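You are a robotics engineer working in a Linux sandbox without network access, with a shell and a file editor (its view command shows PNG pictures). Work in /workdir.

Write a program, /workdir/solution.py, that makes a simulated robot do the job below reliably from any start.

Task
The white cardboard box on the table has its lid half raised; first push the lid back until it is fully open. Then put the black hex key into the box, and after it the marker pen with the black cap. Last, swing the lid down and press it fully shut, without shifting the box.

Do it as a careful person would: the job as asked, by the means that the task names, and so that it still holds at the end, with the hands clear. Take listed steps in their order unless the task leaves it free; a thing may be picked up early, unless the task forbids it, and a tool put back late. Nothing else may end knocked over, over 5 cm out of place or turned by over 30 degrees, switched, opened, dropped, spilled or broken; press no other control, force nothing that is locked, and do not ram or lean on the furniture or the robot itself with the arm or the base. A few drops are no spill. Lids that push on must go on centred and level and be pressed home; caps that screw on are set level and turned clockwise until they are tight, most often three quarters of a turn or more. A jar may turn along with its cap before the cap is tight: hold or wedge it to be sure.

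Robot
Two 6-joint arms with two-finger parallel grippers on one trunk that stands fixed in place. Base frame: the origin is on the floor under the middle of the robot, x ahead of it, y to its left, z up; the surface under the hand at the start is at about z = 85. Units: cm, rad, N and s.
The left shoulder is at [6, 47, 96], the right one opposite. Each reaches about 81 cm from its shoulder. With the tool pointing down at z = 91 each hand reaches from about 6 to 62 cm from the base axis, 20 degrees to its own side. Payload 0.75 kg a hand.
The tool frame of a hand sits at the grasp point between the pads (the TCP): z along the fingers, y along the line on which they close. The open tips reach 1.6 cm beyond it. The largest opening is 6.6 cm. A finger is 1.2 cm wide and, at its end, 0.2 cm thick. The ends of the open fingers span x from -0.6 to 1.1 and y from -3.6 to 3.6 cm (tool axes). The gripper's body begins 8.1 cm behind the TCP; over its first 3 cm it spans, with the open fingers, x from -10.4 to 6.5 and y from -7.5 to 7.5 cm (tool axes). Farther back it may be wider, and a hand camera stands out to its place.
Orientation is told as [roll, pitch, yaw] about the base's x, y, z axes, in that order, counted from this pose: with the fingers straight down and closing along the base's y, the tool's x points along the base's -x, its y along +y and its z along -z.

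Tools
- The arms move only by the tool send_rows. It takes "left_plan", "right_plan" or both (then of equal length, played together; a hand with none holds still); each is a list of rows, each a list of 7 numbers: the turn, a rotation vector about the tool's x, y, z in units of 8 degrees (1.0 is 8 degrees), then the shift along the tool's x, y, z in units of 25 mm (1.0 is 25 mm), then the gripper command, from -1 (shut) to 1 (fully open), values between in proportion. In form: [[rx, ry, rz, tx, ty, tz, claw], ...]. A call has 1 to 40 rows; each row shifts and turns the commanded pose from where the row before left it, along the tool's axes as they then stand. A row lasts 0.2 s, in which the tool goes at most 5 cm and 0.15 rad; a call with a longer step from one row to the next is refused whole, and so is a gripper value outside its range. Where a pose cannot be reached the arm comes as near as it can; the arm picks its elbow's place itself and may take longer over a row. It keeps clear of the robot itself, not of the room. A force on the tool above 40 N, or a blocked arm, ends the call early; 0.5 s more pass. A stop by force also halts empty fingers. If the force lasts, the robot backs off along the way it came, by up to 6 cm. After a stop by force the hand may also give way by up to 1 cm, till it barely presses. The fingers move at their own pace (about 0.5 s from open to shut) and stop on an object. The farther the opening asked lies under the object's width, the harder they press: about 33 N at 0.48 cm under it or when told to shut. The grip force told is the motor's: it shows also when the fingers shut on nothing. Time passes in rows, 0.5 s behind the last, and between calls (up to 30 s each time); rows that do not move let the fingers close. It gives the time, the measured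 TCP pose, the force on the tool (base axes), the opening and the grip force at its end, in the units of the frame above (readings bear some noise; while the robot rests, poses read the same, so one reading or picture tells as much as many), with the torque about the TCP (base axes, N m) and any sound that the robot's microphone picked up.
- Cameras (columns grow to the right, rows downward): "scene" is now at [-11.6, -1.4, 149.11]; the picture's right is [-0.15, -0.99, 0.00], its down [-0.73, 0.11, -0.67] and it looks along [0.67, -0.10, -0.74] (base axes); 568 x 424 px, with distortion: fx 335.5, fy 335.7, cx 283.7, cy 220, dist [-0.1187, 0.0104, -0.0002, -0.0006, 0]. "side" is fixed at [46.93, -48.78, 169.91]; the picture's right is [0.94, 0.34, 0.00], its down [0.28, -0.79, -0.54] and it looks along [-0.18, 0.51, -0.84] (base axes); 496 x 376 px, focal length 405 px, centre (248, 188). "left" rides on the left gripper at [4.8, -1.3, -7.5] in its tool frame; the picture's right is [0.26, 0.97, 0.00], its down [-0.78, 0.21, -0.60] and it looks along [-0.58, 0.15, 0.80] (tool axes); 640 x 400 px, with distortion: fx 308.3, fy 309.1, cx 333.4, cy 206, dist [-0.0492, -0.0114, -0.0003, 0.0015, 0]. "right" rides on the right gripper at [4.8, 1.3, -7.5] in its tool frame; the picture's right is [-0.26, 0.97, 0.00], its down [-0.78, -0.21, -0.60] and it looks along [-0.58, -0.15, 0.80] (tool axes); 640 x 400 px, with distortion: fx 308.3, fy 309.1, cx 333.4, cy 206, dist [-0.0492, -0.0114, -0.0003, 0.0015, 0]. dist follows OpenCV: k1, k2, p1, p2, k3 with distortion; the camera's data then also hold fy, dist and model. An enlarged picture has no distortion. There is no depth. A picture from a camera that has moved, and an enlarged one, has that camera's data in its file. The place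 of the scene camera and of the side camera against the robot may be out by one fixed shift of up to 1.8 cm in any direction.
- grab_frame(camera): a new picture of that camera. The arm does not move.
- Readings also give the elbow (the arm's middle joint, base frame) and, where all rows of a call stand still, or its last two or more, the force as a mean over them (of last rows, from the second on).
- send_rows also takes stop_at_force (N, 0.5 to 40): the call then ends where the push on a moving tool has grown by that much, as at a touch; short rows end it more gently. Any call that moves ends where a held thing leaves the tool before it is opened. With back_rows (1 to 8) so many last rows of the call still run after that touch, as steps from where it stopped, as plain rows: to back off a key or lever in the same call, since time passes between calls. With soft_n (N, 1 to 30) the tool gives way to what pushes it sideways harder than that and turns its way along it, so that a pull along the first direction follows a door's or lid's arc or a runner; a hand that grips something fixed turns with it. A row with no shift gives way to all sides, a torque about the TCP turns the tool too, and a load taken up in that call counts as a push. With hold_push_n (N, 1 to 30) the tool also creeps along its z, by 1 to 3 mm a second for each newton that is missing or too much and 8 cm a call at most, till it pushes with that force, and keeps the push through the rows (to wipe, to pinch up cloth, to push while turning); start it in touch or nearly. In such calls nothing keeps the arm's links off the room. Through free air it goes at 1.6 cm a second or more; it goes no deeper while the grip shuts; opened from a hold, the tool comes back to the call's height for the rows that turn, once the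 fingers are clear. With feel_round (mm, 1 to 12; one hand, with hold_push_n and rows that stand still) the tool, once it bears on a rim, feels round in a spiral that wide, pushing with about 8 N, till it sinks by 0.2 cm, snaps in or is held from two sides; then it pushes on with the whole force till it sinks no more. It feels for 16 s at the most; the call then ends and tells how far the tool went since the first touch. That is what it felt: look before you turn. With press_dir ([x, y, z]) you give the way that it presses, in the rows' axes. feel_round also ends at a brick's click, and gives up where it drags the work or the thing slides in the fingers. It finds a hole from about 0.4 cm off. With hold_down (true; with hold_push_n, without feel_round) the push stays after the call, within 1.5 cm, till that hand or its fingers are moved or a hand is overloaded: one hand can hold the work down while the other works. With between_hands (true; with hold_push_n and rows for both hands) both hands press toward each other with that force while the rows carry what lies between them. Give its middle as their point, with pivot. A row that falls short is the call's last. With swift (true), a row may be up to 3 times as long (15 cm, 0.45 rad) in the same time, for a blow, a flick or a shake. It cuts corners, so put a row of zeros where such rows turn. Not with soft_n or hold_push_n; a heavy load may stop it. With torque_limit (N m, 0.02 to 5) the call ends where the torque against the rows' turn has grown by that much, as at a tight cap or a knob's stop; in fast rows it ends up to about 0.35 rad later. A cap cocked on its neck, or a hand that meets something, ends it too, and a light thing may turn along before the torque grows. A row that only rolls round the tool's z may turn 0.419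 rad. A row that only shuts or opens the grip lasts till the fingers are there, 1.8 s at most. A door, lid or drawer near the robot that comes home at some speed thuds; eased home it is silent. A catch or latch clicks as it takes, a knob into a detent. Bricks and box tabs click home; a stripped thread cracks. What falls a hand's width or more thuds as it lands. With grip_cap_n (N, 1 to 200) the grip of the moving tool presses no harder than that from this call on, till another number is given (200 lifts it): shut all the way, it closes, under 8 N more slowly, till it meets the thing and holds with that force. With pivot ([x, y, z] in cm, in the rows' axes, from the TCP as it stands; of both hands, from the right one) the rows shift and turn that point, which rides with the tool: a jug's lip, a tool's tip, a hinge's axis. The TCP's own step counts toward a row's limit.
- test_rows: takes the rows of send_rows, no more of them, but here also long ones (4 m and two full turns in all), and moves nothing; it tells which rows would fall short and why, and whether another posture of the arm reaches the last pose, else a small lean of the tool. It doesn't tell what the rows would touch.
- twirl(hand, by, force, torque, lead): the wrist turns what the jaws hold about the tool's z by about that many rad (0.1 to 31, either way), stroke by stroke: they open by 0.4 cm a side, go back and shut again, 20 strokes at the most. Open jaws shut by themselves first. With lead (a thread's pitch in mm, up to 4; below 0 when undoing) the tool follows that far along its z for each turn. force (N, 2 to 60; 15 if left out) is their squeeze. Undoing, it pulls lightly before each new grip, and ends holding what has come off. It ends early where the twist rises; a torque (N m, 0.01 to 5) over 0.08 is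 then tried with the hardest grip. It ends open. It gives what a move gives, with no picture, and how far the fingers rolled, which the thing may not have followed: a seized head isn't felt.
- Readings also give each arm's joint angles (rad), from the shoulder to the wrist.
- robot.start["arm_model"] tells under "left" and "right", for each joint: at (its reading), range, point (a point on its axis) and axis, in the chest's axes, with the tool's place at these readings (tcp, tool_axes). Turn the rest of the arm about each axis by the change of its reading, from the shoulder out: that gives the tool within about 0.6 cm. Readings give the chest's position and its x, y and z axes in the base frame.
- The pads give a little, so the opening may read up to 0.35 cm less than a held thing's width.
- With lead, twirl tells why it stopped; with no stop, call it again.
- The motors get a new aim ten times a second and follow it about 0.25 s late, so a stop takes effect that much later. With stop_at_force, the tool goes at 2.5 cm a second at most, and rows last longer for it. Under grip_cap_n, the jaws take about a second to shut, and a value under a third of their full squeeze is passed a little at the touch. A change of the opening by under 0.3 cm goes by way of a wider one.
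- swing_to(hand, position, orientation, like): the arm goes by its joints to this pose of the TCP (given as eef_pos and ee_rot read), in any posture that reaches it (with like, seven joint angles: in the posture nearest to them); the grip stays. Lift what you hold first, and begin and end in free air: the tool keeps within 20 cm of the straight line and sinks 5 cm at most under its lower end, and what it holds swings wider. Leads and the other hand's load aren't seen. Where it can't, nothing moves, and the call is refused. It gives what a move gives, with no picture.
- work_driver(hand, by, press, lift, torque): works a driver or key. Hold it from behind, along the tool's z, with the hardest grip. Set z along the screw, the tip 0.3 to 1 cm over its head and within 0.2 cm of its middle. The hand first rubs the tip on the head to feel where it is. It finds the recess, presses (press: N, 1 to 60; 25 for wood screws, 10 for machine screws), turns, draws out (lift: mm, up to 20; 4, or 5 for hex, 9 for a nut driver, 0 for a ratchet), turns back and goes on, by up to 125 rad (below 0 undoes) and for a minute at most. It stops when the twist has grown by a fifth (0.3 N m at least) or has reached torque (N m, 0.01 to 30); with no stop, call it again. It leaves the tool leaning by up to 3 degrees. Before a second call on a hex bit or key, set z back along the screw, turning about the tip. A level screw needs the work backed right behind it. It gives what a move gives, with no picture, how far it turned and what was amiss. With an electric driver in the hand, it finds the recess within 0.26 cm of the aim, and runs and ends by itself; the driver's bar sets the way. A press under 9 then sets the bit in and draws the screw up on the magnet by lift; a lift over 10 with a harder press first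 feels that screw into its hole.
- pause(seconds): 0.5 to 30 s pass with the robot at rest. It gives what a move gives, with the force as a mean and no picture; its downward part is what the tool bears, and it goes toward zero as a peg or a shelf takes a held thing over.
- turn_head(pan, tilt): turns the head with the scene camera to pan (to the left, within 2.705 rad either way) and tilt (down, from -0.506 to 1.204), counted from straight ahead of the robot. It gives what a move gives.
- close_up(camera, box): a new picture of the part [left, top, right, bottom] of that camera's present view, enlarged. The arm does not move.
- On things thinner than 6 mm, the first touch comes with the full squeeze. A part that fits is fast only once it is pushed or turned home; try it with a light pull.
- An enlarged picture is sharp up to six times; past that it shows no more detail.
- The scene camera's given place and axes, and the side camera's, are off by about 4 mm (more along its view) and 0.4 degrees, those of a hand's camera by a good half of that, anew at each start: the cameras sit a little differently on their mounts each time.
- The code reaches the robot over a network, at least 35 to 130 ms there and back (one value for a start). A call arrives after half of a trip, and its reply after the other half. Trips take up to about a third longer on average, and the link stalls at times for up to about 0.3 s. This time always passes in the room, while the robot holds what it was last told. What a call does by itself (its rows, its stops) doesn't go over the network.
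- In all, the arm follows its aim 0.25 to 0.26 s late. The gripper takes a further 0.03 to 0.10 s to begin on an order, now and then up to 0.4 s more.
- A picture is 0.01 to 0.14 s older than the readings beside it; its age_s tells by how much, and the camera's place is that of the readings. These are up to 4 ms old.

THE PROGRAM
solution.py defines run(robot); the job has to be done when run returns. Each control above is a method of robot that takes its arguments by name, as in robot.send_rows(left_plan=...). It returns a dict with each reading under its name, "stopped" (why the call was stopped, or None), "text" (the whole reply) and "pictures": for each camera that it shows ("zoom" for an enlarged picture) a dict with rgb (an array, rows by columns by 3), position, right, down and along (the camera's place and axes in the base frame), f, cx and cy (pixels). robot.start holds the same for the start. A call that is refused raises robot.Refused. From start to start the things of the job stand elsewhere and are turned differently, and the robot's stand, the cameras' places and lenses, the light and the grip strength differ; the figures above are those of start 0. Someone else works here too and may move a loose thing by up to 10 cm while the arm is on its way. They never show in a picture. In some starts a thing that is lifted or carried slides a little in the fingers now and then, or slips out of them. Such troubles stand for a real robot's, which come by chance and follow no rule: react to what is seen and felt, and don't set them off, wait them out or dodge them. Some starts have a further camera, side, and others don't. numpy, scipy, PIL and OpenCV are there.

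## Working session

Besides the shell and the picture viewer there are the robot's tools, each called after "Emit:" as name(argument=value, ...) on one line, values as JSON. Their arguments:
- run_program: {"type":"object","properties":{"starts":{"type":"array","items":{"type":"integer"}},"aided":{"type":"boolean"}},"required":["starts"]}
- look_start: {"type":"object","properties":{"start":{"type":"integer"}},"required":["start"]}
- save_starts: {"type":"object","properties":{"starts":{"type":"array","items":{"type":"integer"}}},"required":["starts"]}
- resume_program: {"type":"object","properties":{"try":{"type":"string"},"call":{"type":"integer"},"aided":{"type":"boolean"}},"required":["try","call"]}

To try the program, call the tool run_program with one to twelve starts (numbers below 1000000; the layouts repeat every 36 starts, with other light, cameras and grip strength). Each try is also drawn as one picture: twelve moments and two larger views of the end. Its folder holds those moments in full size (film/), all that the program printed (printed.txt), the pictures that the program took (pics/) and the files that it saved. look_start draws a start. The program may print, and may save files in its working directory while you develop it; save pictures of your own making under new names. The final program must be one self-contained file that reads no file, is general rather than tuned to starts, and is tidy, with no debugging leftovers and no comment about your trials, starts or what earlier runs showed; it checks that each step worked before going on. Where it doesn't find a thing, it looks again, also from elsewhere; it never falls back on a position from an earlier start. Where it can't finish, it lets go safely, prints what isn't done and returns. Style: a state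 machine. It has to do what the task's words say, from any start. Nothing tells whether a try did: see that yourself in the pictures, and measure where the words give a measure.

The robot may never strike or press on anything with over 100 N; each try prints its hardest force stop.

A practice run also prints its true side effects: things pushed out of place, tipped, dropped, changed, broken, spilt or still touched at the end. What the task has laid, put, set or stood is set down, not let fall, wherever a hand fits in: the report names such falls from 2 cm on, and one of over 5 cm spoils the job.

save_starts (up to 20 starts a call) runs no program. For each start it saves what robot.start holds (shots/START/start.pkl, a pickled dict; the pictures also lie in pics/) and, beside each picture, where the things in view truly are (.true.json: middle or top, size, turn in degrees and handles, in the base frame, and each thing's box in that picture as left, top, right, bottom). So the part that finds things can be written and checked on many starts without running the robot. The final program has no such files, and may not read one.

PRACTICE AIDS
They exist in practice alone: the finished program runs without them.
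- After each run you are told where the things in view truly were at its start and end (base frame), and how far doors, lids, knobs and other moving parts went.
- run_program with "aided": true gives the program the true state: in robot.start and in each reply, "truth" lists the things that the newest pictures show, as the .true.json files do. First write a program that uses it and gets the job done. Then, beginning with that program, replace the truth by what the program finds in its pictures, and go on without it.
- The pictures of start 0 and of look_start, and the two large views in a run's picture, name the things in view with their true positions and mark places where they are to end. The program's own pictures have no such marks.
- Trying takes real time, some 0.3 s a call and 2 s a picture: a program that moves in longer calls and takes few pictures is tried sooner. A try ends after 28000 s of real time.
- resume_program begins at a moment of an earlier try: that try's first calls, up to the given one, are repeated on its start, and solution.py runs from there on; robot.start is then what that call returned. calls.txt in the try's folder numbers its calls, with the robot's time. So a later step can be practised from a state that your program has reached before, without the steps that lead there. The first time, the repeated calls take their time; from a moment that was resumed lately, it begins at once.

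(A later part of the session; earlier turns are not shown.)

```bash
cd /workdir && cat devtail.py build.py t5.py t6.py dev.py lg.sh par.sh
```

```text
import time as _time, pickle as _pickle, traceback as _tb, builtins as _bi
np.set_printoptions(precision=2, suppress=True, linewidth=200)
_LOG = []
_S = {'n': 0, 'truth': {}, 'pics': 0, 't': 0, 'cpu': _time.process_time()}
def LOG(*a):
    with open('log.txt', 'a') as f:
        f.write(f"[{_S['n']:3d} {_S['t']:5.0f}s] " + ' '.join(str(x) for x in a) + '\n')
def print(*a):
    LOG('PRINT', *a); _bi.print(*a)
class _Robot:
    def __init__(self, robot):
        self._r, self.start, self.Refused = robot, robot.start, robot.Refused
        self._note(robot.start)
    def _note(self, r):
        for t in r.get('truth') or []:
            if t['name'] in ('toy box', 'box lid', 'hex key', 'marker pen'): _S['truth'][t['name']] = t
        _S['t'] = r.get('time_s', _S['t'])
    def __getattr__(self, name):
        def call(**k):
            r = getattr(self._r, name)(**k); _S['n'] += 1; self._note(r)
            with open('moves.txt', 'a') as f:
                h = 'left' if 'left_plan' in k or k.get('camera') == 'left' else 'right'
                T = _S['truth']
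                f.write(f"{_S['n']} {_S['t']:.1f} {name} {h} rows={len(k.get(h + '_plan', []))} { {a: b for a, b in k.items() if 'plan' not in a and a != 'press_dir'} } p={r.get(h + '_eef_pos')} r={r.get(h + '_ee_rot')} F={r.get(h + '_contact_force')} o={r.get(h + '_opening')} g={r.get(h + '_gripper_force')} stop={r.get('stopped')} lid={T.get('box lid', {}).get('now')} box={T.get('toy box', {}).get('centre')} key={T.get('hex key', {}).get('centre')} pen={T.get('marker pen', {}).get('centre')}\n")
                extra = [l for l in r['text'].split('\n') if any(w in l.lower() for w in ('sound', 'click', 'thud', 'heard', 'short', 'slid', 'left the'))]
                if extra: f.write('      ' + ' | '.join(extra)[:400] + '\n'); LOG('TEXT', ' | '.join(extra)[:200])
            return r
        return call
def _tbox(box):
    T = _S['truth']
    s = f"box {box.origin[:2]} yaw {np.degrees(box.yaw):.1f} lid {np.degrees(box.lid):.1f}"
    if 'toy box' in T:
        s += f" | err {box.origin[:2] - T['toy box']['centre'][:2]} {np.degrees(wrap(box.yaw - np.radians(T['toy box']['yaw']))):.1f} true lid {T.get('box lid', {}).get('now')}"
    return s
def _tthing(th):
    if th is None: return 'None'
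    s = f"{th.kind.name} {th.frame.position[:2]} yaw {np.degrees(th.yaw):.0f} side {th.side} sc {getattr(th, 'score', 0):.2f}"
    t = _S['truth'].get(th.kind.name)
    if t:
        yaw = np.radians(t['yaw']); c = np.array(t['centre']) - about(UP, yaw) @ (0, 1.55 * (th.kind is KEY) * th.side, 0)
        s += f" | err {th.frame.position[:2] - c[:2]} {np.degrees(wrap(th.yaw - yaw)):.0f} z {t['centre'][2]}"
    return s
def _wrap(owner, name, after=None, before=None):
    old = owner[name] if isinstance(owner, dict) else getattr(owner, name)
    def new(*a, **k):
        t0 = _time.process_time()
        if before: LOG(name, before(*a, **k))
        r = old(*a, **k)
        if after: LOG('  ' + name, after(r, *a, **k), f'({_time.process_time() - t0:.1f}s)')
        return r
    if isinstance(owner, dict): owner[name] = new
    else: setattr(owner, name, new)
def _dump(job, tag):
    b = job.bench
    if b is None: return
    arms = [{k: v for k, v in a.__dict__.items() if k in ('name', 'offsets', 'doubt', 'looks', 'droop', 'claw', 'load', 'opening')} | {'reading': (a.reading.position, a.reading.axes)} for a in job.arms]
    v = b.view
    _pickle.dump({'view': {k: x for k, x in v.__dict__.items() if k != 'source'}, 'box': (*b.box.origin[:2], b.box.yaw, b.box.lid), 'arms': arms,
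                  'things': {k.name: (*t.frame.position[:2], t.yaw, t.side) for k, t in b.things.items()}, 'truth': _S['truth']}, open(f"bench_{_S['n']:03d}.pkl", 'wb'))
for _n in ('start', 'survey', 'search', 'open_lid', 'fetch', 'set_down', 'close_lid', 'recover', 'finish'):
    _wrap(Job, _n, before=lambda job: '=' * 10 + f" cpu {_time.process_time() - _S['cpu']:.0f}")
_wrap(Job, 'next_action', before=lambda job: (_dump(job, ''), ' ; '.join(_tthing(t) for t in job.bench.things.values()))[1])
_wrap(Lookout, 'measure_box', after=lambda r, s, rough: f"{_tbox(r) if r else 'None rough ' + _tbox(rough)} q {s.fit.quality:.2f} cam {s.fit.change[4:]}")
_wrap(Lookout, 'find', after=lambda r, *a: _tthing(r))
_wrap(Job, 'look_for', after=lambda r, *a, **k: _tthing(r))
_wrap(Arm, 'learn', after=lambda r, a, c, cov: f"{a.name} saw {np.degrees(c[:3])} {c[3:]} sd {np.degrees(np.sqrt(np.diag(cov))[:3])} {np.sqrt(np.diag(cov))[3:]} total {np.degrees(a.error[:3])} {a.error[3:]}")
_wrap(Job, 'calibrate', after=lambda r, j, *a: f"q {j.fit.quality:.2f} seen {j.fit.seen:.2f}")
def _legs(legs): return ''.join(a.name[0] + ('' if l == Box.OPEN else "'") for a, l in legs)
_wrap(Job, 'plan', after=lambda r, j, lid, *a: f"{j.kind.name} lid {np.degrees(lid):.0f} " + ('None' if r is None else f"{_legs(r.legs)} cost {r.cost:.2f} grip {r.grip} spot {r.spot.frame.position[:2]}"))
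_g = globals()
_wrap(_g, 'plan_stroke', after=lambda r, *a: 'None' if r is None else f"{r.arm.name} to {np.degrees(r.end):.0f} cost {r.cost:.2f} open {r.opening} n {r.numbers}")
_wrap(_g, 'plan_route', after=lambda r, b, a, g: f"{a.name} cost {r[1]:.2f} to {g}")
_wrap(_g, 'plan_look', after=lambda r, b, a, *x: f"{a.name} cost {r[1]:.2f}")
_wrap(_g, 'plan_carry', after=lambda r, *x, **k: f"{_legs(r.legs)} cost {r.cost:.2f} grip {r.grip}")
_wrap(_g, 'still_lies', after=lambda r, t, *x: f"{r} {_tthing(t)}")
_wrap(Arm, 'touch_table', after=lambda r, a, *x: f"{a.name} droop {a.droop:.2f} raw {a.reading.position[2]:.2f}")
_wrap(Arm, 'settle', after=lambda r, a, *x: f"off {r:.2f}")
_wrap(Arm, 'press_down', before=lambda a, *x: f"{a.pose}", after=lambda r, a, *x: f"{a.pose} tipz {(a.frame.to_world(TIP[None]))[0, 2] - TABLE:.2f} F {a.reply[a.name + '_contact_force']}")
_wrap(Arm, 'grip', after=lambda r, a, o: f"{o} -> {a.opening}")
def run(robot):
    try:
        Job(_Robot(robot)).run()
    except Exception:
        LOG(_tb.format_exc()); raise
import glob,sys
parts=[open(f).read().strip('\n') for f in sorted(glob.glob('/workdir/src/*.py'))]
txt='\n\n\n'.join(parts)+'\n'
if 'dev' in sys.argv: txt+='\n\n'+open('/workdir/devtail.py').read()
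for a in sys.argv[1:]:
    if a.endswith('.py'): txt+='\n\n'+open(a).read()
open('/workdir/solution.py','w').write(txt); compile(txt,'solution.py','exec'); print(len(txt.splitlines()),'lines')
from dev import *
from t3 import setup,tthing
def get(s):
    f=sorted(glob.glob(f'runs/013_start{s}/bench_*.pkl')+glob.glob(f'runs/01[12]_start{s}/bench_*.pkl'))
    if not f: return setup(s)
    b,arms=load_bench(f[0])
    if KEY not in b.things:
        k=tthing(KEY,truth(s)); o=b.box.origin-true_box(s).origin
        b=Bench(b.view,b.box,{**b.things,KEY:Thing(KEY,*(k.frame.position+o)[:2],k.yaw,1)})
    return b,arms
def legs(c): return ''.join(a.name[0] + ('' if l == Box.OPEN else "'") for a, l in c.legs)
def why(b,c,th):
    g=c.grip; kind=th.kind; arm,lid=c.legs[0]
    fr=tool_frame(c.put); pk=tool_frame(c.pick)
    gp=b.room(*arm.reach.filled(pk,hand_balls(approach_opening(kind))),lid,kind).min()
    out=f'{kind.name[0]}:{legs(c)} c{c.cost:.1f} g'+','.join(f'{x:.1f}' for x in c.grip[:3])+f' gap{gp:.1f}'
    if len(c.legs)==1:
        fall=(tool_frame(c.put[0])@grip_frame(kind,g).inverse()).to_world(th.core)[:,2].mean()-85-Box.FLOOR-kind.radius
        gap=b.room(*arm.reach.filled(fr,hand_balls(release_opening(kind))),Box.OPEN,kind).min()
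        out+=f' FALL{fall:.1f} gap{gap:.1f} r{arm.reach.slack(fr).min():.1f}'
    else: out+=f'->{c.spot.frame.position[0]:.0f},{c.spot.frame.position[1]:.0f}'
    return out+' | '
if __name__=='__main__':
  for s in map(int,sys.argv[1:]):
    b,arms=get(s); d=np.radians; t0=time.time()
    r=Fake(s); j=Job(r); j.arms=arms; j.bench=b; line=f'{s}: '
    for k in range(12):
        if len(j.stowed)==2: break
        st=j.next_action()
        if st is State.OPEN: b.box=b.box.with_lid(Box.OPEN); line+='OPEN | '; continue
        c=j.carry; kind=j.kind
        if c is None: line+='FAIL | '; j.stowed.append(kind); b.note(kind,None); continue
        line+=why(b,c,b.things[kind]); b.note(kind,c.spot)
        if len(c.legs)==1: j.stowed.append(kind); b.note(kind,None)
        else: j.tries[kind]+=1; j.hints[kind]=c.numbers[-5:]
    print(line+f'{time.time()-t0:.0f}s',flush=True)
from t5 import *
b,arms=get(6); th=b.things[KEY]; print(th.points[[0,11,17]],b.box.origin)
for arm in arms:
  for lid in (b.box.lid,Box.OPEN):
    f=lambda n: table_move(b,arm,th,th.frame,n[:,:4],n[:,4],lid)[1]+grip_cost(KEY,n)
    n,c=optimise(f,grip_bounds(KEY)+[BACK],3000)
    poses,frames,_,hg,tg=handling(b,arm,th,th.frame,grip_frame(KEY,n[None,:4]),(4.5,n[None,4]),2.5,lid)
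    l,r=b.gaps(*arm.reach.filled(frames,hand_balls(2.5)),lid,KEY)
    print(arm.name,round(lid,1),n,c,'gap lid',l.min(-1),'rest',r.min(-1),r[0].argmin(-1),'slack',arm.reach.slack(frames),tg,poses[0,0])
t=top_view(b,8)[150:560,300:1000]; cv2.imwrite('v/a.png',np.vstack([t,cv2.resize(b.view.rgb[150:300,150:400,::-1],(700,420))]))
import json,cv2,numpy as np,glob,pickle,time,os,sys
for _f in sorted(glob.glob('/workdir/src/*.py')): exec(compile(open(_f).read(),_f,'exec'))
from mont import *
from tab import truth
np.set_printoptions(precision=2,suppress=True,linewidth=180)
def load(f):
    p=json.load(open(f.replace('.png','.json'))); p['rgb']=cv2.imread(f)[...,::-1]; return p
def start(s): return pickle.load(open(f'/workdir/shots/{s}/start.pkl','rb'))
def true_box(s):
    T=truth(s if os.path.exists(f'shots/{s}') else s%36); b=T['toy box'][0]
    return Box(*b['centre'][:2],np.radians(b['yaw']),np.radians(74.9))
def draw(v,b,k=1,crop=False):
    im=cv2.resize(v.rgb[...,::-1],None,fx=k,fy=k,interpolation=cv2.INTER_CUBIC)
    P,D=b.outline(0.7); h=b.hides(P,b.to_local(v.position)); px=v.project(b.to_world(P[~h]))*k+(k-1)/2
    for p in px: cv2.circle(im,tuple(np.rint(np.clip(p,-9e3,9e3)).astype(int)),1,(0,0,255),-1)
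    if crop:
        c=px.mean(0).astype(int); im=im[max(0,c[1]-crop):c[1]+crop,max(0,c[0]-crop):c[0]+crop]
    return im
class Fake:
    def __init__(self,s): self.start=start(s)
def load_bench(f,s=None):
    """bench and arms as a run saved them"""
    d=pickle.load(open(f,'rb')); s=int(f.split('start')[1].split('/')[0]) if s is None else s
    v=View.__new__(View); v.__dict__.update(d['view']); box=Box(*d['box'])
    things={k:Thing(k,*d['things'][k.name]) for k in (KEY,PEN) if k.name in d['things']}
    r=Fake(s%36); arms=[Arm(r,h) for h in ('left','right')]
    for a,e in zip(arms,d['arms']):
        a.__dict__.update({k:x for k,x in e.items() if k!='reading'}); a.reading=Frame(*e['reading']); a.reach.shoulder=a.mount+a.offsets[6:9]
    return Bench(v,box,things),arms
def top_view(b,k=5):
    h=b.filled.sum(2); im=np.zeros(h.shape+(3,),np.uint8); im[b.bare]=(200,200,200); im[b.behind_box]=(120,160,120)
    im[h>0]=np.stack([0*h,255-h*18,255+0*h],-1)[h>0]
    im=cv2.resize(im[::-1,::-1],None,fx=k,fy=k,interpolation=cv2.INTER_NEAREST)
    px=lambda p:(int((b.CELLS[1]-.5-(p[1]-b.CORNER[1]))*k),int((b.CELLS[0]-.5-(p[0]-b.CORNER[0]))*k))
    for p in b.box.to_world(b.box.outline(0.7)[0]): cv2.circle(im,px(p),1,(255,0,0),-1)
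    for t in b.things.values():
        for p in t.points: cv2.circle(im,px(p),2,(0,0,0),-1)
    return im
#!/bin/bash
# short log of a run
f=$(ls -d runs/$1 | head -1); grep -v -E "plan_route|plan_look|settle|  grip |press_down|plan_carry" $f/log.txt | cut -c1-${2:-200}
#!/bin/bash
export OMP_NUM_THREADS=1 OPENBLAS_NUM_THREADS=1
s=$1; shift; a=(); b=(); i=0
for x in "$@"; do if (( i%2 )); then b+=($x); else a+=($x); fi; i=$((i+1)); done
python $s ${a[@]} > o1.txt 2>e1.txt & python $s ${b[@]} > o2.txt 2>e2.txt; wait
sort -n -s o1.txt o2.txt; tail -5 e1.txt; cmp -s e1.txt e2.txt || tail -5 e2.txt
```

```bash
cd /workdir && python build.py dev
```

```text
1807 lines
```

Emit:
run_program(starts=[16,7,12,25], aided=true)

```text
start 16: the program ran to its end; ended at 463 s after 335 calls; force stops 0; side effects: none; picture: runs/014_start16/film.png
truly, at the start (base frame, cm): box lid middle [46.9, -0.8, 99.7], turned to 74.9 degrees (shut 0.0, open 150.0); hex key middle [45.0, -20.5, 85.2], turned 109.0 degrees; toy box middle [48.6, -4.3, 89.3], turned 26.0 degrees; marker pen middle [40.3, -41.4, 85.9], turned 175.0 degrees; front right wheel middle [52.9, -27.7, 89.7], turned to 0.0 degrees (shut 0.0, open 360.0); front left wheel middle [37.3, 27.5, 87.8], turned to 0.1 degrees (shut 0.0, open 360.0); car roof middle [59.7, -24.4, 94.1], turned -35.0 degrees; car roof middle [43.2, 31.1, 93.3], turned -90.0 degrees; roof screw middle [60.1, -23.8, 94.2], turned -35.0 degrees; rear right wheel middle [58.6, -19.5, 89.7], turned to 0.0 degrees (shut 0.0, open 360.0); toy car middle [58.7, -25.8, 91.5], turned -35.0 degrees; toy car middle [41.9, 31.1, 90.4], turned -90.0 degrees; rear left wheel middle [47.2, 27.4, 89.4], turned to 0.1 degrees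 (shut 0.0, open 360.0); front left wheel middle [58.9, -31.9, 89.7], turned to 0.0 degrees (shut 0.0, open 360.0); front left wheel middle [53.5, 27.5, 90.5], turned to 0.3 degrees (shut 0.0, open 360.0); rear left wheel middle [64.6, -23.7, 89.7], turned to 0.0 degrees (shut 0.0, open 360.0)
truly, at the end (base frame, cm): box lid middle [48.9, -4.9, 93.6], turned to -0.0 degrees (shut 0.0, open 150.0); hex key middle [47.2, -7.0, 85.6], turned -158.0 degrees; toy box middle [48.6, -4.3, 89.3], turned 26.0 degrees; marker pen middle [47.7, -4.1, 86.6], turned -137.0 degrees; car roof middle [40.4, 44.9, 93.3], turned -91.0 degrees; toy car middle [39.1, 44.9, 90.4], turned -91.0 degrees; front left wheel middle [34.4, 41.3, 87.8], turned to 0.1 degrees (shut 0.0, open 360.0); car roof middle [43.2, 31.1, 93.3], turned -90.0 degrees; rear left wheel middle [44.3, 41.2, 89.4], turned to 0.1 degrees (shut 0.0, open 360.0); toy car middle [41.9, 31.1, 90.4], turned -90.0 degrees; front left wheel middle [50.6, 41.1, 90.5], turned to 0.3 degrees (shut 0.0, open 360.0); front left wheel middle [37.3, 27.5, 87.8], turned to 0.1 degrees (shut 0.0, open 360.0); car roof middle [56.5, 44.7, 95.9], turned -91.0 degrees; toy car middle [55.2, 44.7, 93.0], turned -91.0 degrees; rear left wheel middle [47.2, 27.4, 89.4], turned to 0.1 degrees (shut 0.0, open 360.0); car roof middle [59.3, 31.1, 95.9], turned -90.0 degrees
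truly, parts that move: box lid turns from 0 (shut) to 150 (open) degrees: 74.9 at the start, -0 to 150 on the way, -0 at the end; front right wheel turns from 0 (shut) to 360 (open) degrees: 0 at the start, 0 to 0 on the way, 0 at the end; front left wheel turns from 0 (shut) to 360 (open) degrees: 0.1 at the start, 0.1 to 0.1 on the way, 0.1 at the end; rear right wheel turns from 0 (shut) to 360 (open) degrees: 0 at the start, 0 to 0 on the way, 0 at the end; rear left wheel turns from 0 (shut) to 360 (open) degrees: 0.1 at the start, 0.1 to 0.1 on the way, 0.1 at the end; front left wheel turns from 0 (shut) to 360 (open) degrees: 0 at the start, 0 to 0 on the way, 0 at the end; front left wheel turns from 0 (shut) to 360 (open) degrees: 0.3 at the start, 0.3 to 0.3 on the way, 0.3 at the end; rear left wheel turns from 0 (shut) to 360 (open) degrees: 0 at the start, 0 to 0 on the way, 0 at the end
FETCH: the hex key is no longer under the hand
The hex key lies in the box.
The marker pen lies in the box.
Done: key and pen are in the box, its lid is shut.

start 7: the program ran to its end; ended at 194 s after 86 calls; force stops 0; side effects: none; picture: runs/014_start7/film.png
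truly, at the start (base frame, cm): box lid middle [43.5, 9.8, 99.7], turned to 74.9 degrees (shut 0.0, open 150.0); hex key middle [44.0, -4.1, 85.2], turned 82.0 degrees; toy box middle [43.0, 13.7, 89.3], turned -172.0 degrees; marker pen middle [36.7, -33.5, 85.9], turned 83.0 degrees; front left wheel middle [42.3, 32.5, 87.8], turned to 0.1 degrees (shut 0.0, open 360.0); bonnet screw middle [43.5, 36.2, 90.7], turned -90.0 degrees; car roof middle [48.2, 36.1, 93.3], turned -90.0 degrees; toy car middle [46.9, 36.2, 90.4], turned -90.0 degrees; rear left wheel middle [52.2, 32.4, 89.4], turned to 0.1 degrees (shut 0.0, open 360.0); front right wheel middle [57.9, -22.7, 89.7], turned to 0.0 degrees (shut 0.0, open 360.0); bonnet screw middle [61.8, -23.5, 92.3], turned -35.0 degrees; front left wheel middle [39.4, 46.3, 87.8], turned to 0.1 degrees (shut 0.0, open 360.0); car roof middle [64.7, -19.4, 94.1], turned -35.0 degrees; roof screw middle [65.1, -18.8, 94.2], turned -35.0 degrees; front left wheel middle [58.5, 32.5, 90.5], turned to 0.3 degrees (shut 0.0, open 360.0)
truly, at the end (base frame, cm): box lid middle [44.5, 2.9, 96.9], turned to 150.0 degrees (shut 0.0, open 150.0); hex key middle [44.0, -4.1, 85.2], turned 82.0 degrees; toy box middle [43.0, 13.7, 89.3], turned -172.0 degrees; marker pen middle [36.7, -33.5, 85.9], turned 83.0 degrees; car roof middle [45.4, 49.9, 93.3], turned -91.0 degrees; front left wheel middle [39.4, 46.3, 87.8], turned to 0.1 degrees (shut 0.0, open 360.0); toy car middle [44.1, 49.9, 90.4], turned -91.0 degrees; car roof middle [48.2, 36.1, 93.3], turned -90.0 degrees; rear left wheel middle [49.3, 46.2, 89.4], turned to 0.1 degrees (shut 0.0, open 360.0); toy car middle [46.9, 36.2, 90.4], turned -90.0 degrees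; front left wheel middle [42.3, 32.5, 87.8], turned to 0.1 degrees (shut 0.0, open 360.0); front left wheel middle [55.6, 46.1, 90.5], turned to 0.3 degrees (shut 0.0, open 360.0); car roof middle [61.5, 49.7, 95.9], turned -91.0 degrees; rear left wheel middle [52.2, 32.4, 89.4], turned to 0.1 degrees (shut 0.0, open 360.0); toy car middle [60.2, 49.7, 93.0], turned -91.0 degrees; front left wheel middle [58.5, 32.5, 90.5], turned to 0.3 degrees (shut 0.0, open 360.0)
truly, parts that move: box lid turns from 0 (shut) to 150 (open) degrees: 74.9 at the start, 74.9 to 150 on the way, 150 at the end; front left wheel turns from 0 (shut) to 360 (open) degrees: 0.1 at the start, 0.1 to 0.1 on the way, 0.1 at the end; rear left wheel turns from 0 (shut) to 360 (open) degrees: 0.1 at the start, 0.1 to 0.1 on the way, 0.1 at the end; front right wheel turns from 0 (shut) to 360 (open) degrees: 0 at the start, 0 to 0 on the way, 0 at the end; front left wheel turns from 0 (shut) to 360 (open) degrees: 0.1 at the start, 0.1 to 0.1 on the way, 0.1 at the end; front left wheel turns from 0 (shut) to 360 (open) degrees: 0.3 at the start, 0.3 to 0.3 on the way, 0.3 at the end; rear left wheel turns from 0 (shut) to 360 (open) degrees: 0.1 at the start, 0.1 to 0.1 on the way, 0.1 at the end; rear left wheel turns from 0 (shut) to 360 (open) degrees: 0.1 at the start, 0.1 to 0.1 on the way, 0.1 at the end
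OPEN: no hand can get at the lid
OPEN: no hand can get at the lid
OPEN: no hand can get at the lid
OPEN: no hand can get at the lid
OPEN: no hand can get at the lid
Giving up after too many tries at OPEN.
Not done: opening the lid, putting the hex key into the box, putting the marker pen into the box, pressing the lid shut.

start 12: the program ran to its end; ended at 202 s after 93 calls; force stops 0; side effects: none; picture: runs/014_start12/film.png
truly, at the start (base frame, cm): box lid middle [48.4, 8.5, 99.7], turned to 74.9 degrees (shut 0.0, open 150.0); hex key middle [54.2, -6.9, 85.2], turned 7.0 degrees; toy box middle [52.3, 8.2, 89.3], turned 86.0 degrees; marker pen middle [54.0, -25.9, 85.9], turned 14.0 degrees; car roof middle [50.4, 49.9, 93.3], turned -91.0 degrees; toy car middle [49.1, 49.9, 90.4], turned -91.0 degrees; front left wheel middle [44.4, 46.3, 87.8], turned to 0.1 degrees (shut 0.0, open 360.0); rear right wheel middle [54.4, 53.5, 89.4], turned to 0.1 degrees (shut 0.0, open 360.0); rear left wheel middle [54.3, 46.2, 89.4], turned to 0.1 degrees (shut 0.0, open 360.0); front right wheel middle [60.8, 53.5, 90.5], turned to 0.3 degrees (shut 0.0, open 360.0)
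truly, at the end (base frame, cm): box lid middle [41.4, 8.9, 96.9], turned to 150.0 degrees (shut 0.0, open 150.0); hex key middle [54.2, -6.9, 85.2], turned 7.0 degrees; toy box middle [52.3, 8.2, 89.3], turned 86.0 degrees; marker pen middle [54.0, -25.9, 85.9], turned 14.0 degrees; car roof middle [50.4, 49.9, 93.3], turned -91.0 degrees; front left wheel middle [44.4, 46.3, 87.8], turned to 0.1 degrees (shut 0.0, open 360.0); toy car middle [49.1, 49.9, 90.4], turned -91.0 degrees; car roof middle [53.2, 36.1, 93.3], turned -90.0 degrees; front left wheel middle [47.3, 32.5, 87.8], turned to 0.1 degrees (shut 0.0, open 360.0); rear left wheel middle [54.3, 46.2, 89.4], turned to 0.1 degrees (shut 0.0, open 360.0); toy car middle [51.9, 36.2, 90.4], turned -90.0 degrees; front left wheel middle [60.6, 46.1, 90.5], turned to 0.3 degrees (shut 0.0, open 360.0); rear left wheel middle [57.2, 32.4, 89.4], turned to 0.1 degrees (shut 0.0, open 360.0); car roof middle [66.5, 49.7, 95.9], turned -91.0 degrees
truly, parts that move: box lid turns from 0 (shut) to 150 (open) degrees: 74.9 at the start, 74.9 to 150 on the way, 150 at the end; front left wheel turns from 0 (shut) to 360 (open) degrees: 0.1 at the start, 0.1 to 0.1 on the way, 0.1 at the end; rear right wheel turns from 0 (shut) to 360 (open) degrees: 0.1 at the start, 0 to 0.1 on the way, 0 at the end; rear left wheel turns from 0 (shut) to 360 (open) degrees: 0.1 at the start, 0.1 to 0.1 on the way, 0.1 at the end; front right wheel turns from 0 (shut) to 360 (open) degrees: 0.3 at the start, 0.3 to 0.3 on the way, 0.3 at the end; front left wheel turns from 0 (shut) to 360 (open) degrees: 0.1 at the start, 0.1 to 0.1 on the way, 0.1 at the end; front left wheel turns from 0 (shut) to 360 (open) degrees: 0.1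 at the start, 0.1 to 0.1 on the way, 0.1 at the end; rear left wheel turns from 0 (shut) to 360 (open) degrees: 0.1 at the start, 0.1 to 0.1 on the way, 0.1 at the end
OPEN: no hand can get at the lid
OPEN: no hand can get at the lid
OPEN: no hand can get at the lid
OPEN: no hand can get at the lid
OPEN: no hand can get at the lid
Giving up after too many tries at OPEN.
Not done: opening the lid, putting the hex key into the box, putting the marker pen into the box, pressing the lid shut.

start 25: the program ran to its end; ended at 632 s after 429 calls; force stops 0; side effects: none; picture: runs/014_start25/film.png
truly, at the start (base frame, cm): box lid middle [48.2, 18.7, 99.7], turned to 74.9 degrees (shut 0.0, open 150.0); hex key middle [51.5, -24.1, 85.2], turned -168.0 degrees; toy box middle [47.1, 15.0, 89.3], turned -17.0 degrees; marker pen middle [52.8, -32.4, 85.9], turned -11.0 degrees; car roof middle [48.2, 31.1, 93.3], turned -90.0 degrees; front left wheel middle [42.3, 27.5, 87.8], turned to 0.1 degrees (shut 0.0, open 360.0); toy car middle [46.9, 31.2, 90.4], turned -90.0 degrees; rear left wheel middle [52.2, 27.4, 89.4], turned to 0.1 degrees (shut 0.0, open 360.0); front left wheel middle [39.4, 41.3, 87.8], turned to 0.1 degrees (shut 0.0, open 360.0); car roof middle [45.4, 44.9, 93.3], turned -91.0 degrees; front left wheel middle [58.5, 27.5, 90.5], turned to 0.3 degrees (shut 0.0, open 360.0); rear left wheel middle [49.3, 41.2, 89.4], turned to 0.1 degrees (shut 0.0, open 360.0); toy car middle [44.1, 44.9, 90.4], turned -91.0 degrees; car roof middle [64.3, 31.1, 95.9], turned -90.0 degrees; front left wheel middle [55.6, 41.1, 90.5], turned to 0.3 degrees (shut 0.0, open 360.0); toy car middle [63.0, 31.1, 93.0], turned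 -90.0 degrees
truly, at the end (base frame, cm): box lid middle [46.0, 13.4, 93.6], turned to -0.0 degrees (shut 0.0, open 150.0); hex key middle [46.3, 15.5, 85.6], turned -36.0 degrees; toy box middle [46.2, 13.9, 89.3], turned -19.0 degrees; marker pen middle [46.1, 14.6, 86.8], turned 172.0 degrees; car roof middle [45.4, 44.9, 93.3], turned -91.0 degrees; front left wheel middle [39.4, 41.3, 87.8], turned to 0.1 degrees (shut 0.0, open 360.0); toy car middle [44.1, 44.9, 90.4], turned -91.0 degrees; bonnet screw middle [43.5, 31.2, 90.7], turned -90.0 degrees; car roof middle [48.2, 31.1, 93.3], turned -90.0 degrees; rear left wheel middle [49.3, 41.2, 89.4], turned to 0.1 degrees (shut 0.0, open 360.0); roof screw middle [48.8, 31.1, 93.5], turned -90.0 degrees; bonnet screw middle [56.8, 44.8, 93.3], turned -91.0 degrees; toy car middle [46.9, 31.2, 90.4], turned -90.0 degrees; front left wheel middle [42.3, 27.5, 87.8], turned to 0.1 degrees (shut 0.0, open 360.0); front left wheel middle [55.6, 41.1, 90.5], turned to 0.3 degrees (shut 0.0, open 360.0); car roof middle [61.5, 44.7, 95.9], turned -91.0 degrees
truly, parts that move: box lid turns from 0 (shut) to 150 (open) degrees: 74.9 at the start, -0 to 150 on the way, -0 at the end; front left wheel turns from 0 (shut) to 360 (open) degrees: 0.1 at the start, 0.1 to 0.1 on the way, 0.1 at the end; rear left wheel turns from 0 (shut) to 360 (open) degrees: 0.1 at the start, 0.1 to 0.1 on the way, 0.1 at the end; front left wheel turns from 0 (shut) to 360 (open) degrees: 0.1 at the start, 0.1 to 0.1 on the way, 0.1 at the end; front left wheel turns from 0 (shut) to 360 (open) degrees: 0.3 at the start, 0.3 to 0.3 on the way, 0.3 at the end; rear left wheel turns from 0 (shut) to 360 (open) degrees: 0.1 at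 the start, 0.1 to 0.1 on the way, 0.1 at the end; front left wheel turns from 0 (shut) to 360 (open) degrees: 0.3 at the start, 0.3 to 0.3 on the way, 0.3 at the end; front right wheel turns from 0 (shut) to 360 (open) degrees: 0 at the start, 0 to 0 on the way, 0 at the end
FETCH: the hex key is no longer under the hand
The hex key lies in the box.
The marker pen lies in the box.
Done: key and pen are in the box, its lid is shut.
```

```bash
cd /workdir; ./lg.sh 014_start7 220; echo; ./lg.sh 014_start12 220 | head -40
```

```text
[  0     0s] start ========== cpu 0
[  7    11s] survey ========== cpu 0
[  9    11s]   measure_box box [44.18 12.17] yaw 187.6 lid 74.6 | err [ 1.18 -1.53] -0.4 true lid 74.9 q 0.84 cam [ 0.   -0.   -0.   -0.   -0.    0.34] (0.2s)
[ 10    11s]   find hex key [46.43 -5.88] yaw 82 side 1 sc 1.00 | err [ 0.9  -1.56] 0 z 85.2 (1.5s)
[ 11    11s]   find marker pen [ 37.5  -35.29] yaw 83 side 1 sc 0.99 | err [ 0.8  -1.79] -0 z 85.9 (1.1s)
[ 11    11s] next_action hex key [46.43 -5.88] yaw 82 side 1 sc 1.00 | err [ 0.9  -1.56] 0 z 85.2 ; marker pen [ 37.5  -35.29] yaw 83 side 1 sc 0.99 | err [ 0.8  -1.79] -0 z 85.9
[ 11    11s]   plan hex key lid 150 rl cost 3.72 grip [-1.29 -0.4   0.01  0.77] spot [ 40.23 -17.46] (20.1s)
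[ 11    11s]   plan hex key lid 75 r'l cost 3.94 grip [ 1.   -0.38 -0.03  0.31] spot [ 40.48 -18.  ] (20.9s)
[ 11    11s]   plan marker pen lid 150 rl cost 3.69 grip [-0.41 -0.06 -0.11  0.  ] spot [ 39.82 -15.7 ] (11.2s)
[ 11    11s]   plan marker pen lid 75 r'l cost 3.78 grip [ 0.04 -0.07 -0.05  0.68] spot [ 40.73 -15.16] (13.7s)
[ 11    11s] open_lid ========== cpu 70
[ 11    11s]   plan_stroke left to 150 cost 0.29 open 0.0 n [-1.89  0.2  -0.46  7.96  7.77  0.   -0.01 -0.01  0.01] (1.9s)
[ 18    51s]   learn left saw [1.78 1.98 0.18] [ 1.12 -1.48 -1.44] sd [0.26 0.15 0.14] [0.05 0.09 0.1 ] total [1.68 1.92 0.19] [ 1.12 -1.46 -1.44] (0.0s)
[ 25    61s]   learn left saw [0.19 0.15 1.44] [-0.21 -0.4   0.01] sd [0.25 0.21 0.17] [0.1  0.11 0.09] total [1.85 1.78 1.28] [ 1.08 -1.84 -1.41] (0.0s)
[ 25    61s]   calibrate q 0.57 seen 0.95 (4.7s)
[ 54    98s] survey ========== cpu 78
[ 64   110s]   measure_box box [44.15 12.31] yaw 187.9 lid -2.5 | err [ 1.15 -1.39] -0.1 true lid 150.0 q 0.76 cam [ 0. -0. -0.  0. -0.  0.] (0.2s)
[ 65   110s]   find hex key [46.4 -6. ] yaw 82 side 1 sc 0.93 | err [ 0.86 -1.69] 0 z 85.2 (1.5s)
[ 66   110s]   find marker pen [ 37.47 -35.22] yaw 82 side 1 sc 0.99 | err [ 0.77 -1.72] -1 z 85.9 (0.9s)
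[ 66   110s] next_action hex key [46.4 -6. ] yaw 82 side 1 sc 0.93 | err [ 0.86 -1.69] 0 z 85.2 ; marker pen [ 37.47 -35.22] yaw 82 side 1 sc 0.99 | err [ 0.77 -1.72] -1 z 85.9
[ 66   110s] open_lid ========== cpu 82
[ 66   110s]   plan_stroke right to 150 cost 24.37 open 6.6 n [ 1.63  1.06  0.22  8.46  5.81 -0.03 -0.18  0.21  0.54] (10.5s)
[ 66   110s] PRINT OPEN: no hand can get at the lid
[ 66   110s] recover ========== cpu 93
[ 66   110s] survey ========== cpu 93
[ 68   110s]   measure_box box [44.15 12.31] yaw 187.9 lid -2.5 | err [ 1.15 -1.39] -0.1 true lid 150.0 q 0.76 cam [ 0. -0. -0. -0. -0.  0.] (0.1s)
[ 69   110s]   find hex key [46.4  -5.94] yaw 82 side 1 sc 0.93 | err [ 0.86 -1.63] 0 z 85.2 (1.5s)
[ 70   110s]   find marker pen [ 37.47 -35.25] yaw 82 side 1 sc 0.99 | err [ 0.77 -1.75] -1 z 85.9 (1.0s)
[ 70   110s] next_action hex key [46.4  -5.94] yaw 82 side 1 sc 0.93 | err [ 0.86 -1.63] 0 z 85.2 ; marker pen [ 37.47 -35.25] yaw 82 side 1 sc 0.99 | err [ 0.77 -1.75] -1 z 85.9
[ 70   110s] open_lid ========== cpu 97
[ 70   110s]   plan_stroke right to 150 cost 24.22 open 6.6 n [ 1.57  1.1   0.27  8.45  7.7   0.18 -0.08 -0.04 -1.02] (12.2s)
[ 70   110s] PRINT OPEN: no hand can get at the lid
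[ 70   110s] recover ========== cpu 109
[ 70   110s] survey ========== cpu 109
[ 72   110s]   measure_box box [44.15 12.31] yaw 187.9 lid -2.6 | err [ 1.15 -1.39] -0.1 true lid 150.0 q 0.75 cam [ 0. -0. -0.  0. -0.  0.] (0.1s)
[ 73   110s]   find hex key [46.41 -6.  ] yaw 82 side 1 sc 0.93 | err [ 0.87 -1.69] -0 z 85.2 (1.5s)
[ 74   110s]   find marker pen [ 37.43 -35.24] yaw 82 side 1 sc 0.99 | err [ 0.73 -1.74] -1 z 85.9 (1.0s)
[ 74   110s] next_action hex key [46.41 -6.  ] yaw 82 side 1 sc 0.93 | err [ 0.87 -1.69] -0 z 85.2 ; marker pen [ 37.43 -35.24] yaw 82 side 1 sc 0.99 | err [ 0.73 -1.74] -1 z 85.9
[ 74   110s] open_lid ========== cpu 113
[ 74   110s]   plan_stroke left to 150 cost 24.19 open 6.6 n [-1.76  1.07  0.45  8.46  6.75  0.13 -0.09 -0.13  0.26] (12.0s)
[ 74   110s] PRINT OPEN: no hand can get at the lid
[ 74   110s] recover ========== cpu 125
[ 74   110s] survey ========== cpu 125
[ 76   110s]   measure_box box [44.16 12.31] yaw 187.9 lid -2.6 | err [ 1.16 -1.39] -0.1 true lid 150.0 q 0.76 cam [ 0. -0. -0.  0. -0.  0.] (0.2s)
[ 77   110s]   find hex key [46.41 -5.95] yaw 82 side 1 sc 0.93 | err [ 0.87 -1.63] 0 z 85.2 (1.5s)
[ 78   110s]   find marker pen [ 37.47 -35.13] yaw 82 side 1 sc 1.00 | err [ 0.77 -1.63] -1 z 85.9 (1.0s)
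[ 78   110s] next_action hex key [46.41 -5.95] yaw 82 side 1 sc 0.93 | err [ 0.87 -1.63] 0 z 85.2 ; marker pen [ 37.47 -35.13] yaw 82 side 1 sc 1.00 | err [ 0.77 -1.63] -1 z 85.9
[ 78   110s] open_lid ========== cpu 129
[ 78   110s]   plan_stroke left to 150 cost 24.23 open 6.6 n [-1.69  1.08  0.38  8.45  7.68 -0.1  -0.11 -0.06 -0.55] (12.3s)
[ 78   110s] PRINT OPEN: no hand can get at the lid
[ 78   110s] recover ========== cpu 141
[ 78   110s] survey ========== cpu 141
[ 80   110s]   measure_box box [44.15 12.31] yaw 187.9 lid -2.5 | err [ 1.15 -1.39] -0.1 true lid 150.0 q 0.76 cam [ 0. -0. -0. -0. -0.  0.] (0.2s)
[ 81   110s]   find hex key [46.39 -6.  ] yaw 82 side 1 sc 0.93 | err [ 0.86 -1.68] 0 z 85.2 (1.7s)
[ 82   110s]   find marker pen [ 37.45 -35.31] yaw 82 side 1 sc 1.00 | err [ 0.75 -1.81] -1 z 85.9 (1.0s)
[ 82   110s] next_action hex key [46.39 -6.  ] yaw 82 side 1 sc 0.93 | err [ 0.86 -1.68] 0 z 85.2 ; marker pen [ 37.45 -35.31] yaw 82 side 1 sc 1.00 | err [ 0.75 -1.81] -1 z 85.9
[ 82   110s] open_lid ========== cpu 145
[ 82   110s]   plan_stroke left to 150 cost 24.22 open 6.6 n [-1.66  1.    0.39  8.47  6.43  0.02  0.05 -0.07 -0.06] (10.9s)
[ 82   110s] PRINT OPEN: no hand can get at the lid
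[ 82   110s] recover ========== cpu 156
[ 82   110s] survey ========== cpu 156
[ 84   110s]   measure_box box [44.16 12.31] yaw 187.9 lid -2.5 | err [ 1.16 -1.39] -0.1 true lid 150.0 q 0.76 cam [ 0. -0. -0.  0. -0.  0.] (0.2s)
[ 85   110s]   find hex key [46.39 -5.97] yaw 82 side 1 sc 0.93 | err [ 0.85 -1.66] -0 z 85.2 (1.5s)
[ 86   110s]   find marker pen [ 37.46 -35.23] yaw 82 side 1 sc 0.99 | err [ 0.76 -1.73] -1 z 85.9 (0.9s)
[ 86   110s] next_action hex key [46.39 -5.97] yaw 82 side 1 sc 0.93 | err [ 0.85 -1.66] -0 z 85.2 ; marker pen [ 37.46 -35.23] yaw 82 side 1 sc 0.99 | err [ 0.76 -1.73] -1 z 85.9
[ 86   110s] PRINT Giving up after too many tries at OPEN.
[ 86   110s] finish ========== cpu 160
[ 86   110s] PRINT Not done: opening the lid, putting the hex key into the box, putting the marker pen into the box, pressing the lid shut.

[  0     0s] start ========== cpu 0
[  7    11s] survey ========== cpu 0
[  9    11s]   measure_box box [53.36  8.1 ] yaw 86.7 lid 74.6 | err [ 1.06 -0.1 ] 0.7 true lid 74.9 q 0.85 cam [-0.01 -0.01  0.   -0.   -0.    0.42] (0.2s)
[ 10    11s]   find hex key [54.99 -8.69] yaw 8 side 1 sc 1.00 | err [ 0.6  -0.26] 1 z 85.2 (1.5s)
[ 11    11s]   find marker pen [ 55.01 -26.04] yaw 11 side 1 sc 0.98 | err [ 1.01 -0.14] -3 z 85.9 (1.1s)
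[ 11    11s] next_action hex key [54.99 -8.69] yaw 8 side 1 sc 1.00 | err [ 0.6  -0.26] 1 z 85.2 ; marker pen [ 55.01 -26.04] yaw 11 side 1 sc 0.98 | err [ 1.01 -0.14] -3 z 85.9
[ 11    11s]   plan hex key lid 150 rl cost 4.98 grip [-1.4  -0.26  0.08  0.23] spot [ 44.18 -13.71] (19.9s)
[ 11    11s]   plan hex key lid 75 r'l cost 5.26 grip [ 0.45 -0.43  0.11  0.4 ] spot [ 44.64 -14.54] (23.5s)
[ 11    11s]   plan marker pen lid 150 rl cost 4.83 grip [-0.21 -0.34  0.05  0.49] spot [ 44.01 -12.81] (10.9s)
[ 11    11s]   plan marker pen lid 75 r'l cost 4.59 grip [ 0.46 -0.21 -0.08  0.76] spot [ 45.47 -12.4 ] (15.6s)
[ 11    11s] open_lid ========== cpu 74
[ 11    11s]   plan_stroke left to 150 cost 0.55 open 0.0 n [-1.53  0.02 -0.94  6.33  7.73 -0.59  0.    0.04  0.08] (1.7s)
[ 20    55s]   learn left saw [0.21 0.06 1.22] [ 0.92 -0.23  0.32] sd [0.22 0.32 0.14] [0.14 0.08 0.09] total [ 0.13 -0.02  1.18] [ 0.89 -0.21  0.3 ] (0.0s)
[ 31    70s]   learn left saw [-0.95 -0.03 -0.05] [-0.08 -0.1  -0.08] sd [0.23 0.24 0.11] [0.09 0.07 0.07] total [-0.26 -0.16  1.27] [ 0.79 -0.27  0.26] (0.0s)
[ 31    70s]   calibrate q 0.78 seen 0.88 (4.4s)
[ 61   110s] survey ========== cpu 82
[ 71   121s]   measure_box box [53.41  7.95] yaw 86.1 lid -1.1 | err [ 1.11 -0.25] 0.1 true lid 150.0 q 0.67 cam [ 0. -0.  0.  0.  0.  0.] (0.1s)
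[ 72   121s]   find hex key [54.95 -8.67] yaw 8 side 1 sc 1.00 | err [ 0.56 -0.23] 1 z 85.2 (1.2s)
[ 73   121s]   find marker pen [ 54.94 -25.98] yaw 11 side 1 sc 0.98 | err [ 0.94 -0.08] -3 z 85.9 (0.8s)
[ 73   121s] next_action hex key [54.95 -8.67] yaw 8 side 1 sc 1.00 | err [ 0.56 -0.23] 1 z 85.2 ; marker pen [ 54.94 -25.98] yaw 11 side 1 sc 0.98 | err [ 0.94 -0.08] -3 z 85.9
[ 73   121s] open_lid ========== cpu 85
[ 73   121s]   plan_stroke right to 74 cost 24.56 open 6.6 n [ 0.01  0.15  1.04 -8.47  7.46  0.46 -0.04  0.01 -0.87] (10.6s)
[ 73   121s] PRINT OPEN: no hand can get at the lid
[ 73   121s] recover ========== cpu 96
[ 73   121s] survey ========== cpu 96
[ 75   121s]   measure_box box [53.44  7.95] yaw 86.0 lid -1.2 | err [ 1.14 -0.25] 0.0 true lid 150.0 q 0.68 cam [ 0. -0.  0.  0.  0.  0.] (0.2s)
[ 76   121s]   find hex key [54.98 -8.64] yaw 7 side 1 sc 1.00 | err [ 0.59 -0.2 ] 0 z 85.2 (1.4s)
[ 77   121s]   find marker pen [ 54.94 -26.01] yaw 11 side 1 sc 0.98 | err [ 0.94 -0.11] -3 z 85.9 (0.9s)
[ 77   121s] next_action hex key [54.98 -8.64] yaw 7 side 1 sc 1.00 | err [ 0.59 -0.2 ] 0 z 85.2 ; marker pen [ 54.94 -26.01] yaw 11 side 1 sc 0.98 | err [ 0.94 -0.11] -3 z 85.9
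[ 77   121s] open_lid ========== cpu 100
[ 77   121s]   plan_stroke right to 74 cost 24.51 open 6.6 n [ 0.04  0.18  1.05 -8.46  8.14  0.58 -0.28  0.02 -0.45] (11.9s)
[ 77   121s] PRINT OPEN: no hand can get at the lid
[ 77   121s] recover ========== cpu 112
[ 77   121s] survey ========== cpu 112
[ 79   121s]   measure_box box [53.44  7.95] yaw 86.1 lid -1.2 | err [ 1.14 -0.25] 0.1 true lid 150.0 q 0.68 cam [ 0. -0.  0.  0.  0.  0.] (0.2s)
[ 80   121s]   find hex key [55.09 -8.59] yaw 8 side 1 sc 1.00 | err [ 0.7  -0.15] 1 z 85.2 (1.4s)
[ 81   121s]   find marker pen [ 54.97 -25.99] yaw 12 side 1 sc 0.98 | err [ 0.97 -0.09] -2 z 85.9 (0.9s)
[ 81   121s] next_action hex key [55.09 -8.59] yaw 8 side 1 sc 1.00 | err [ 0.7  -0.15] 1 z 85.2 ; marker pen [ 54.97 -25.99] yaw 12 side 1 sc 0.98 | err [ 0.97 -0.09] -2 z 85.9
[ 81   121s] open_lid ========== cpu 115
[ 81   121s]   plan_stroke right to 150 cost 24.21 open 6.6 n [-0.02  0.12  1.05 -8.46  6.4  -0.12 -0.19 -0.09  0.86] (11.6s)
```

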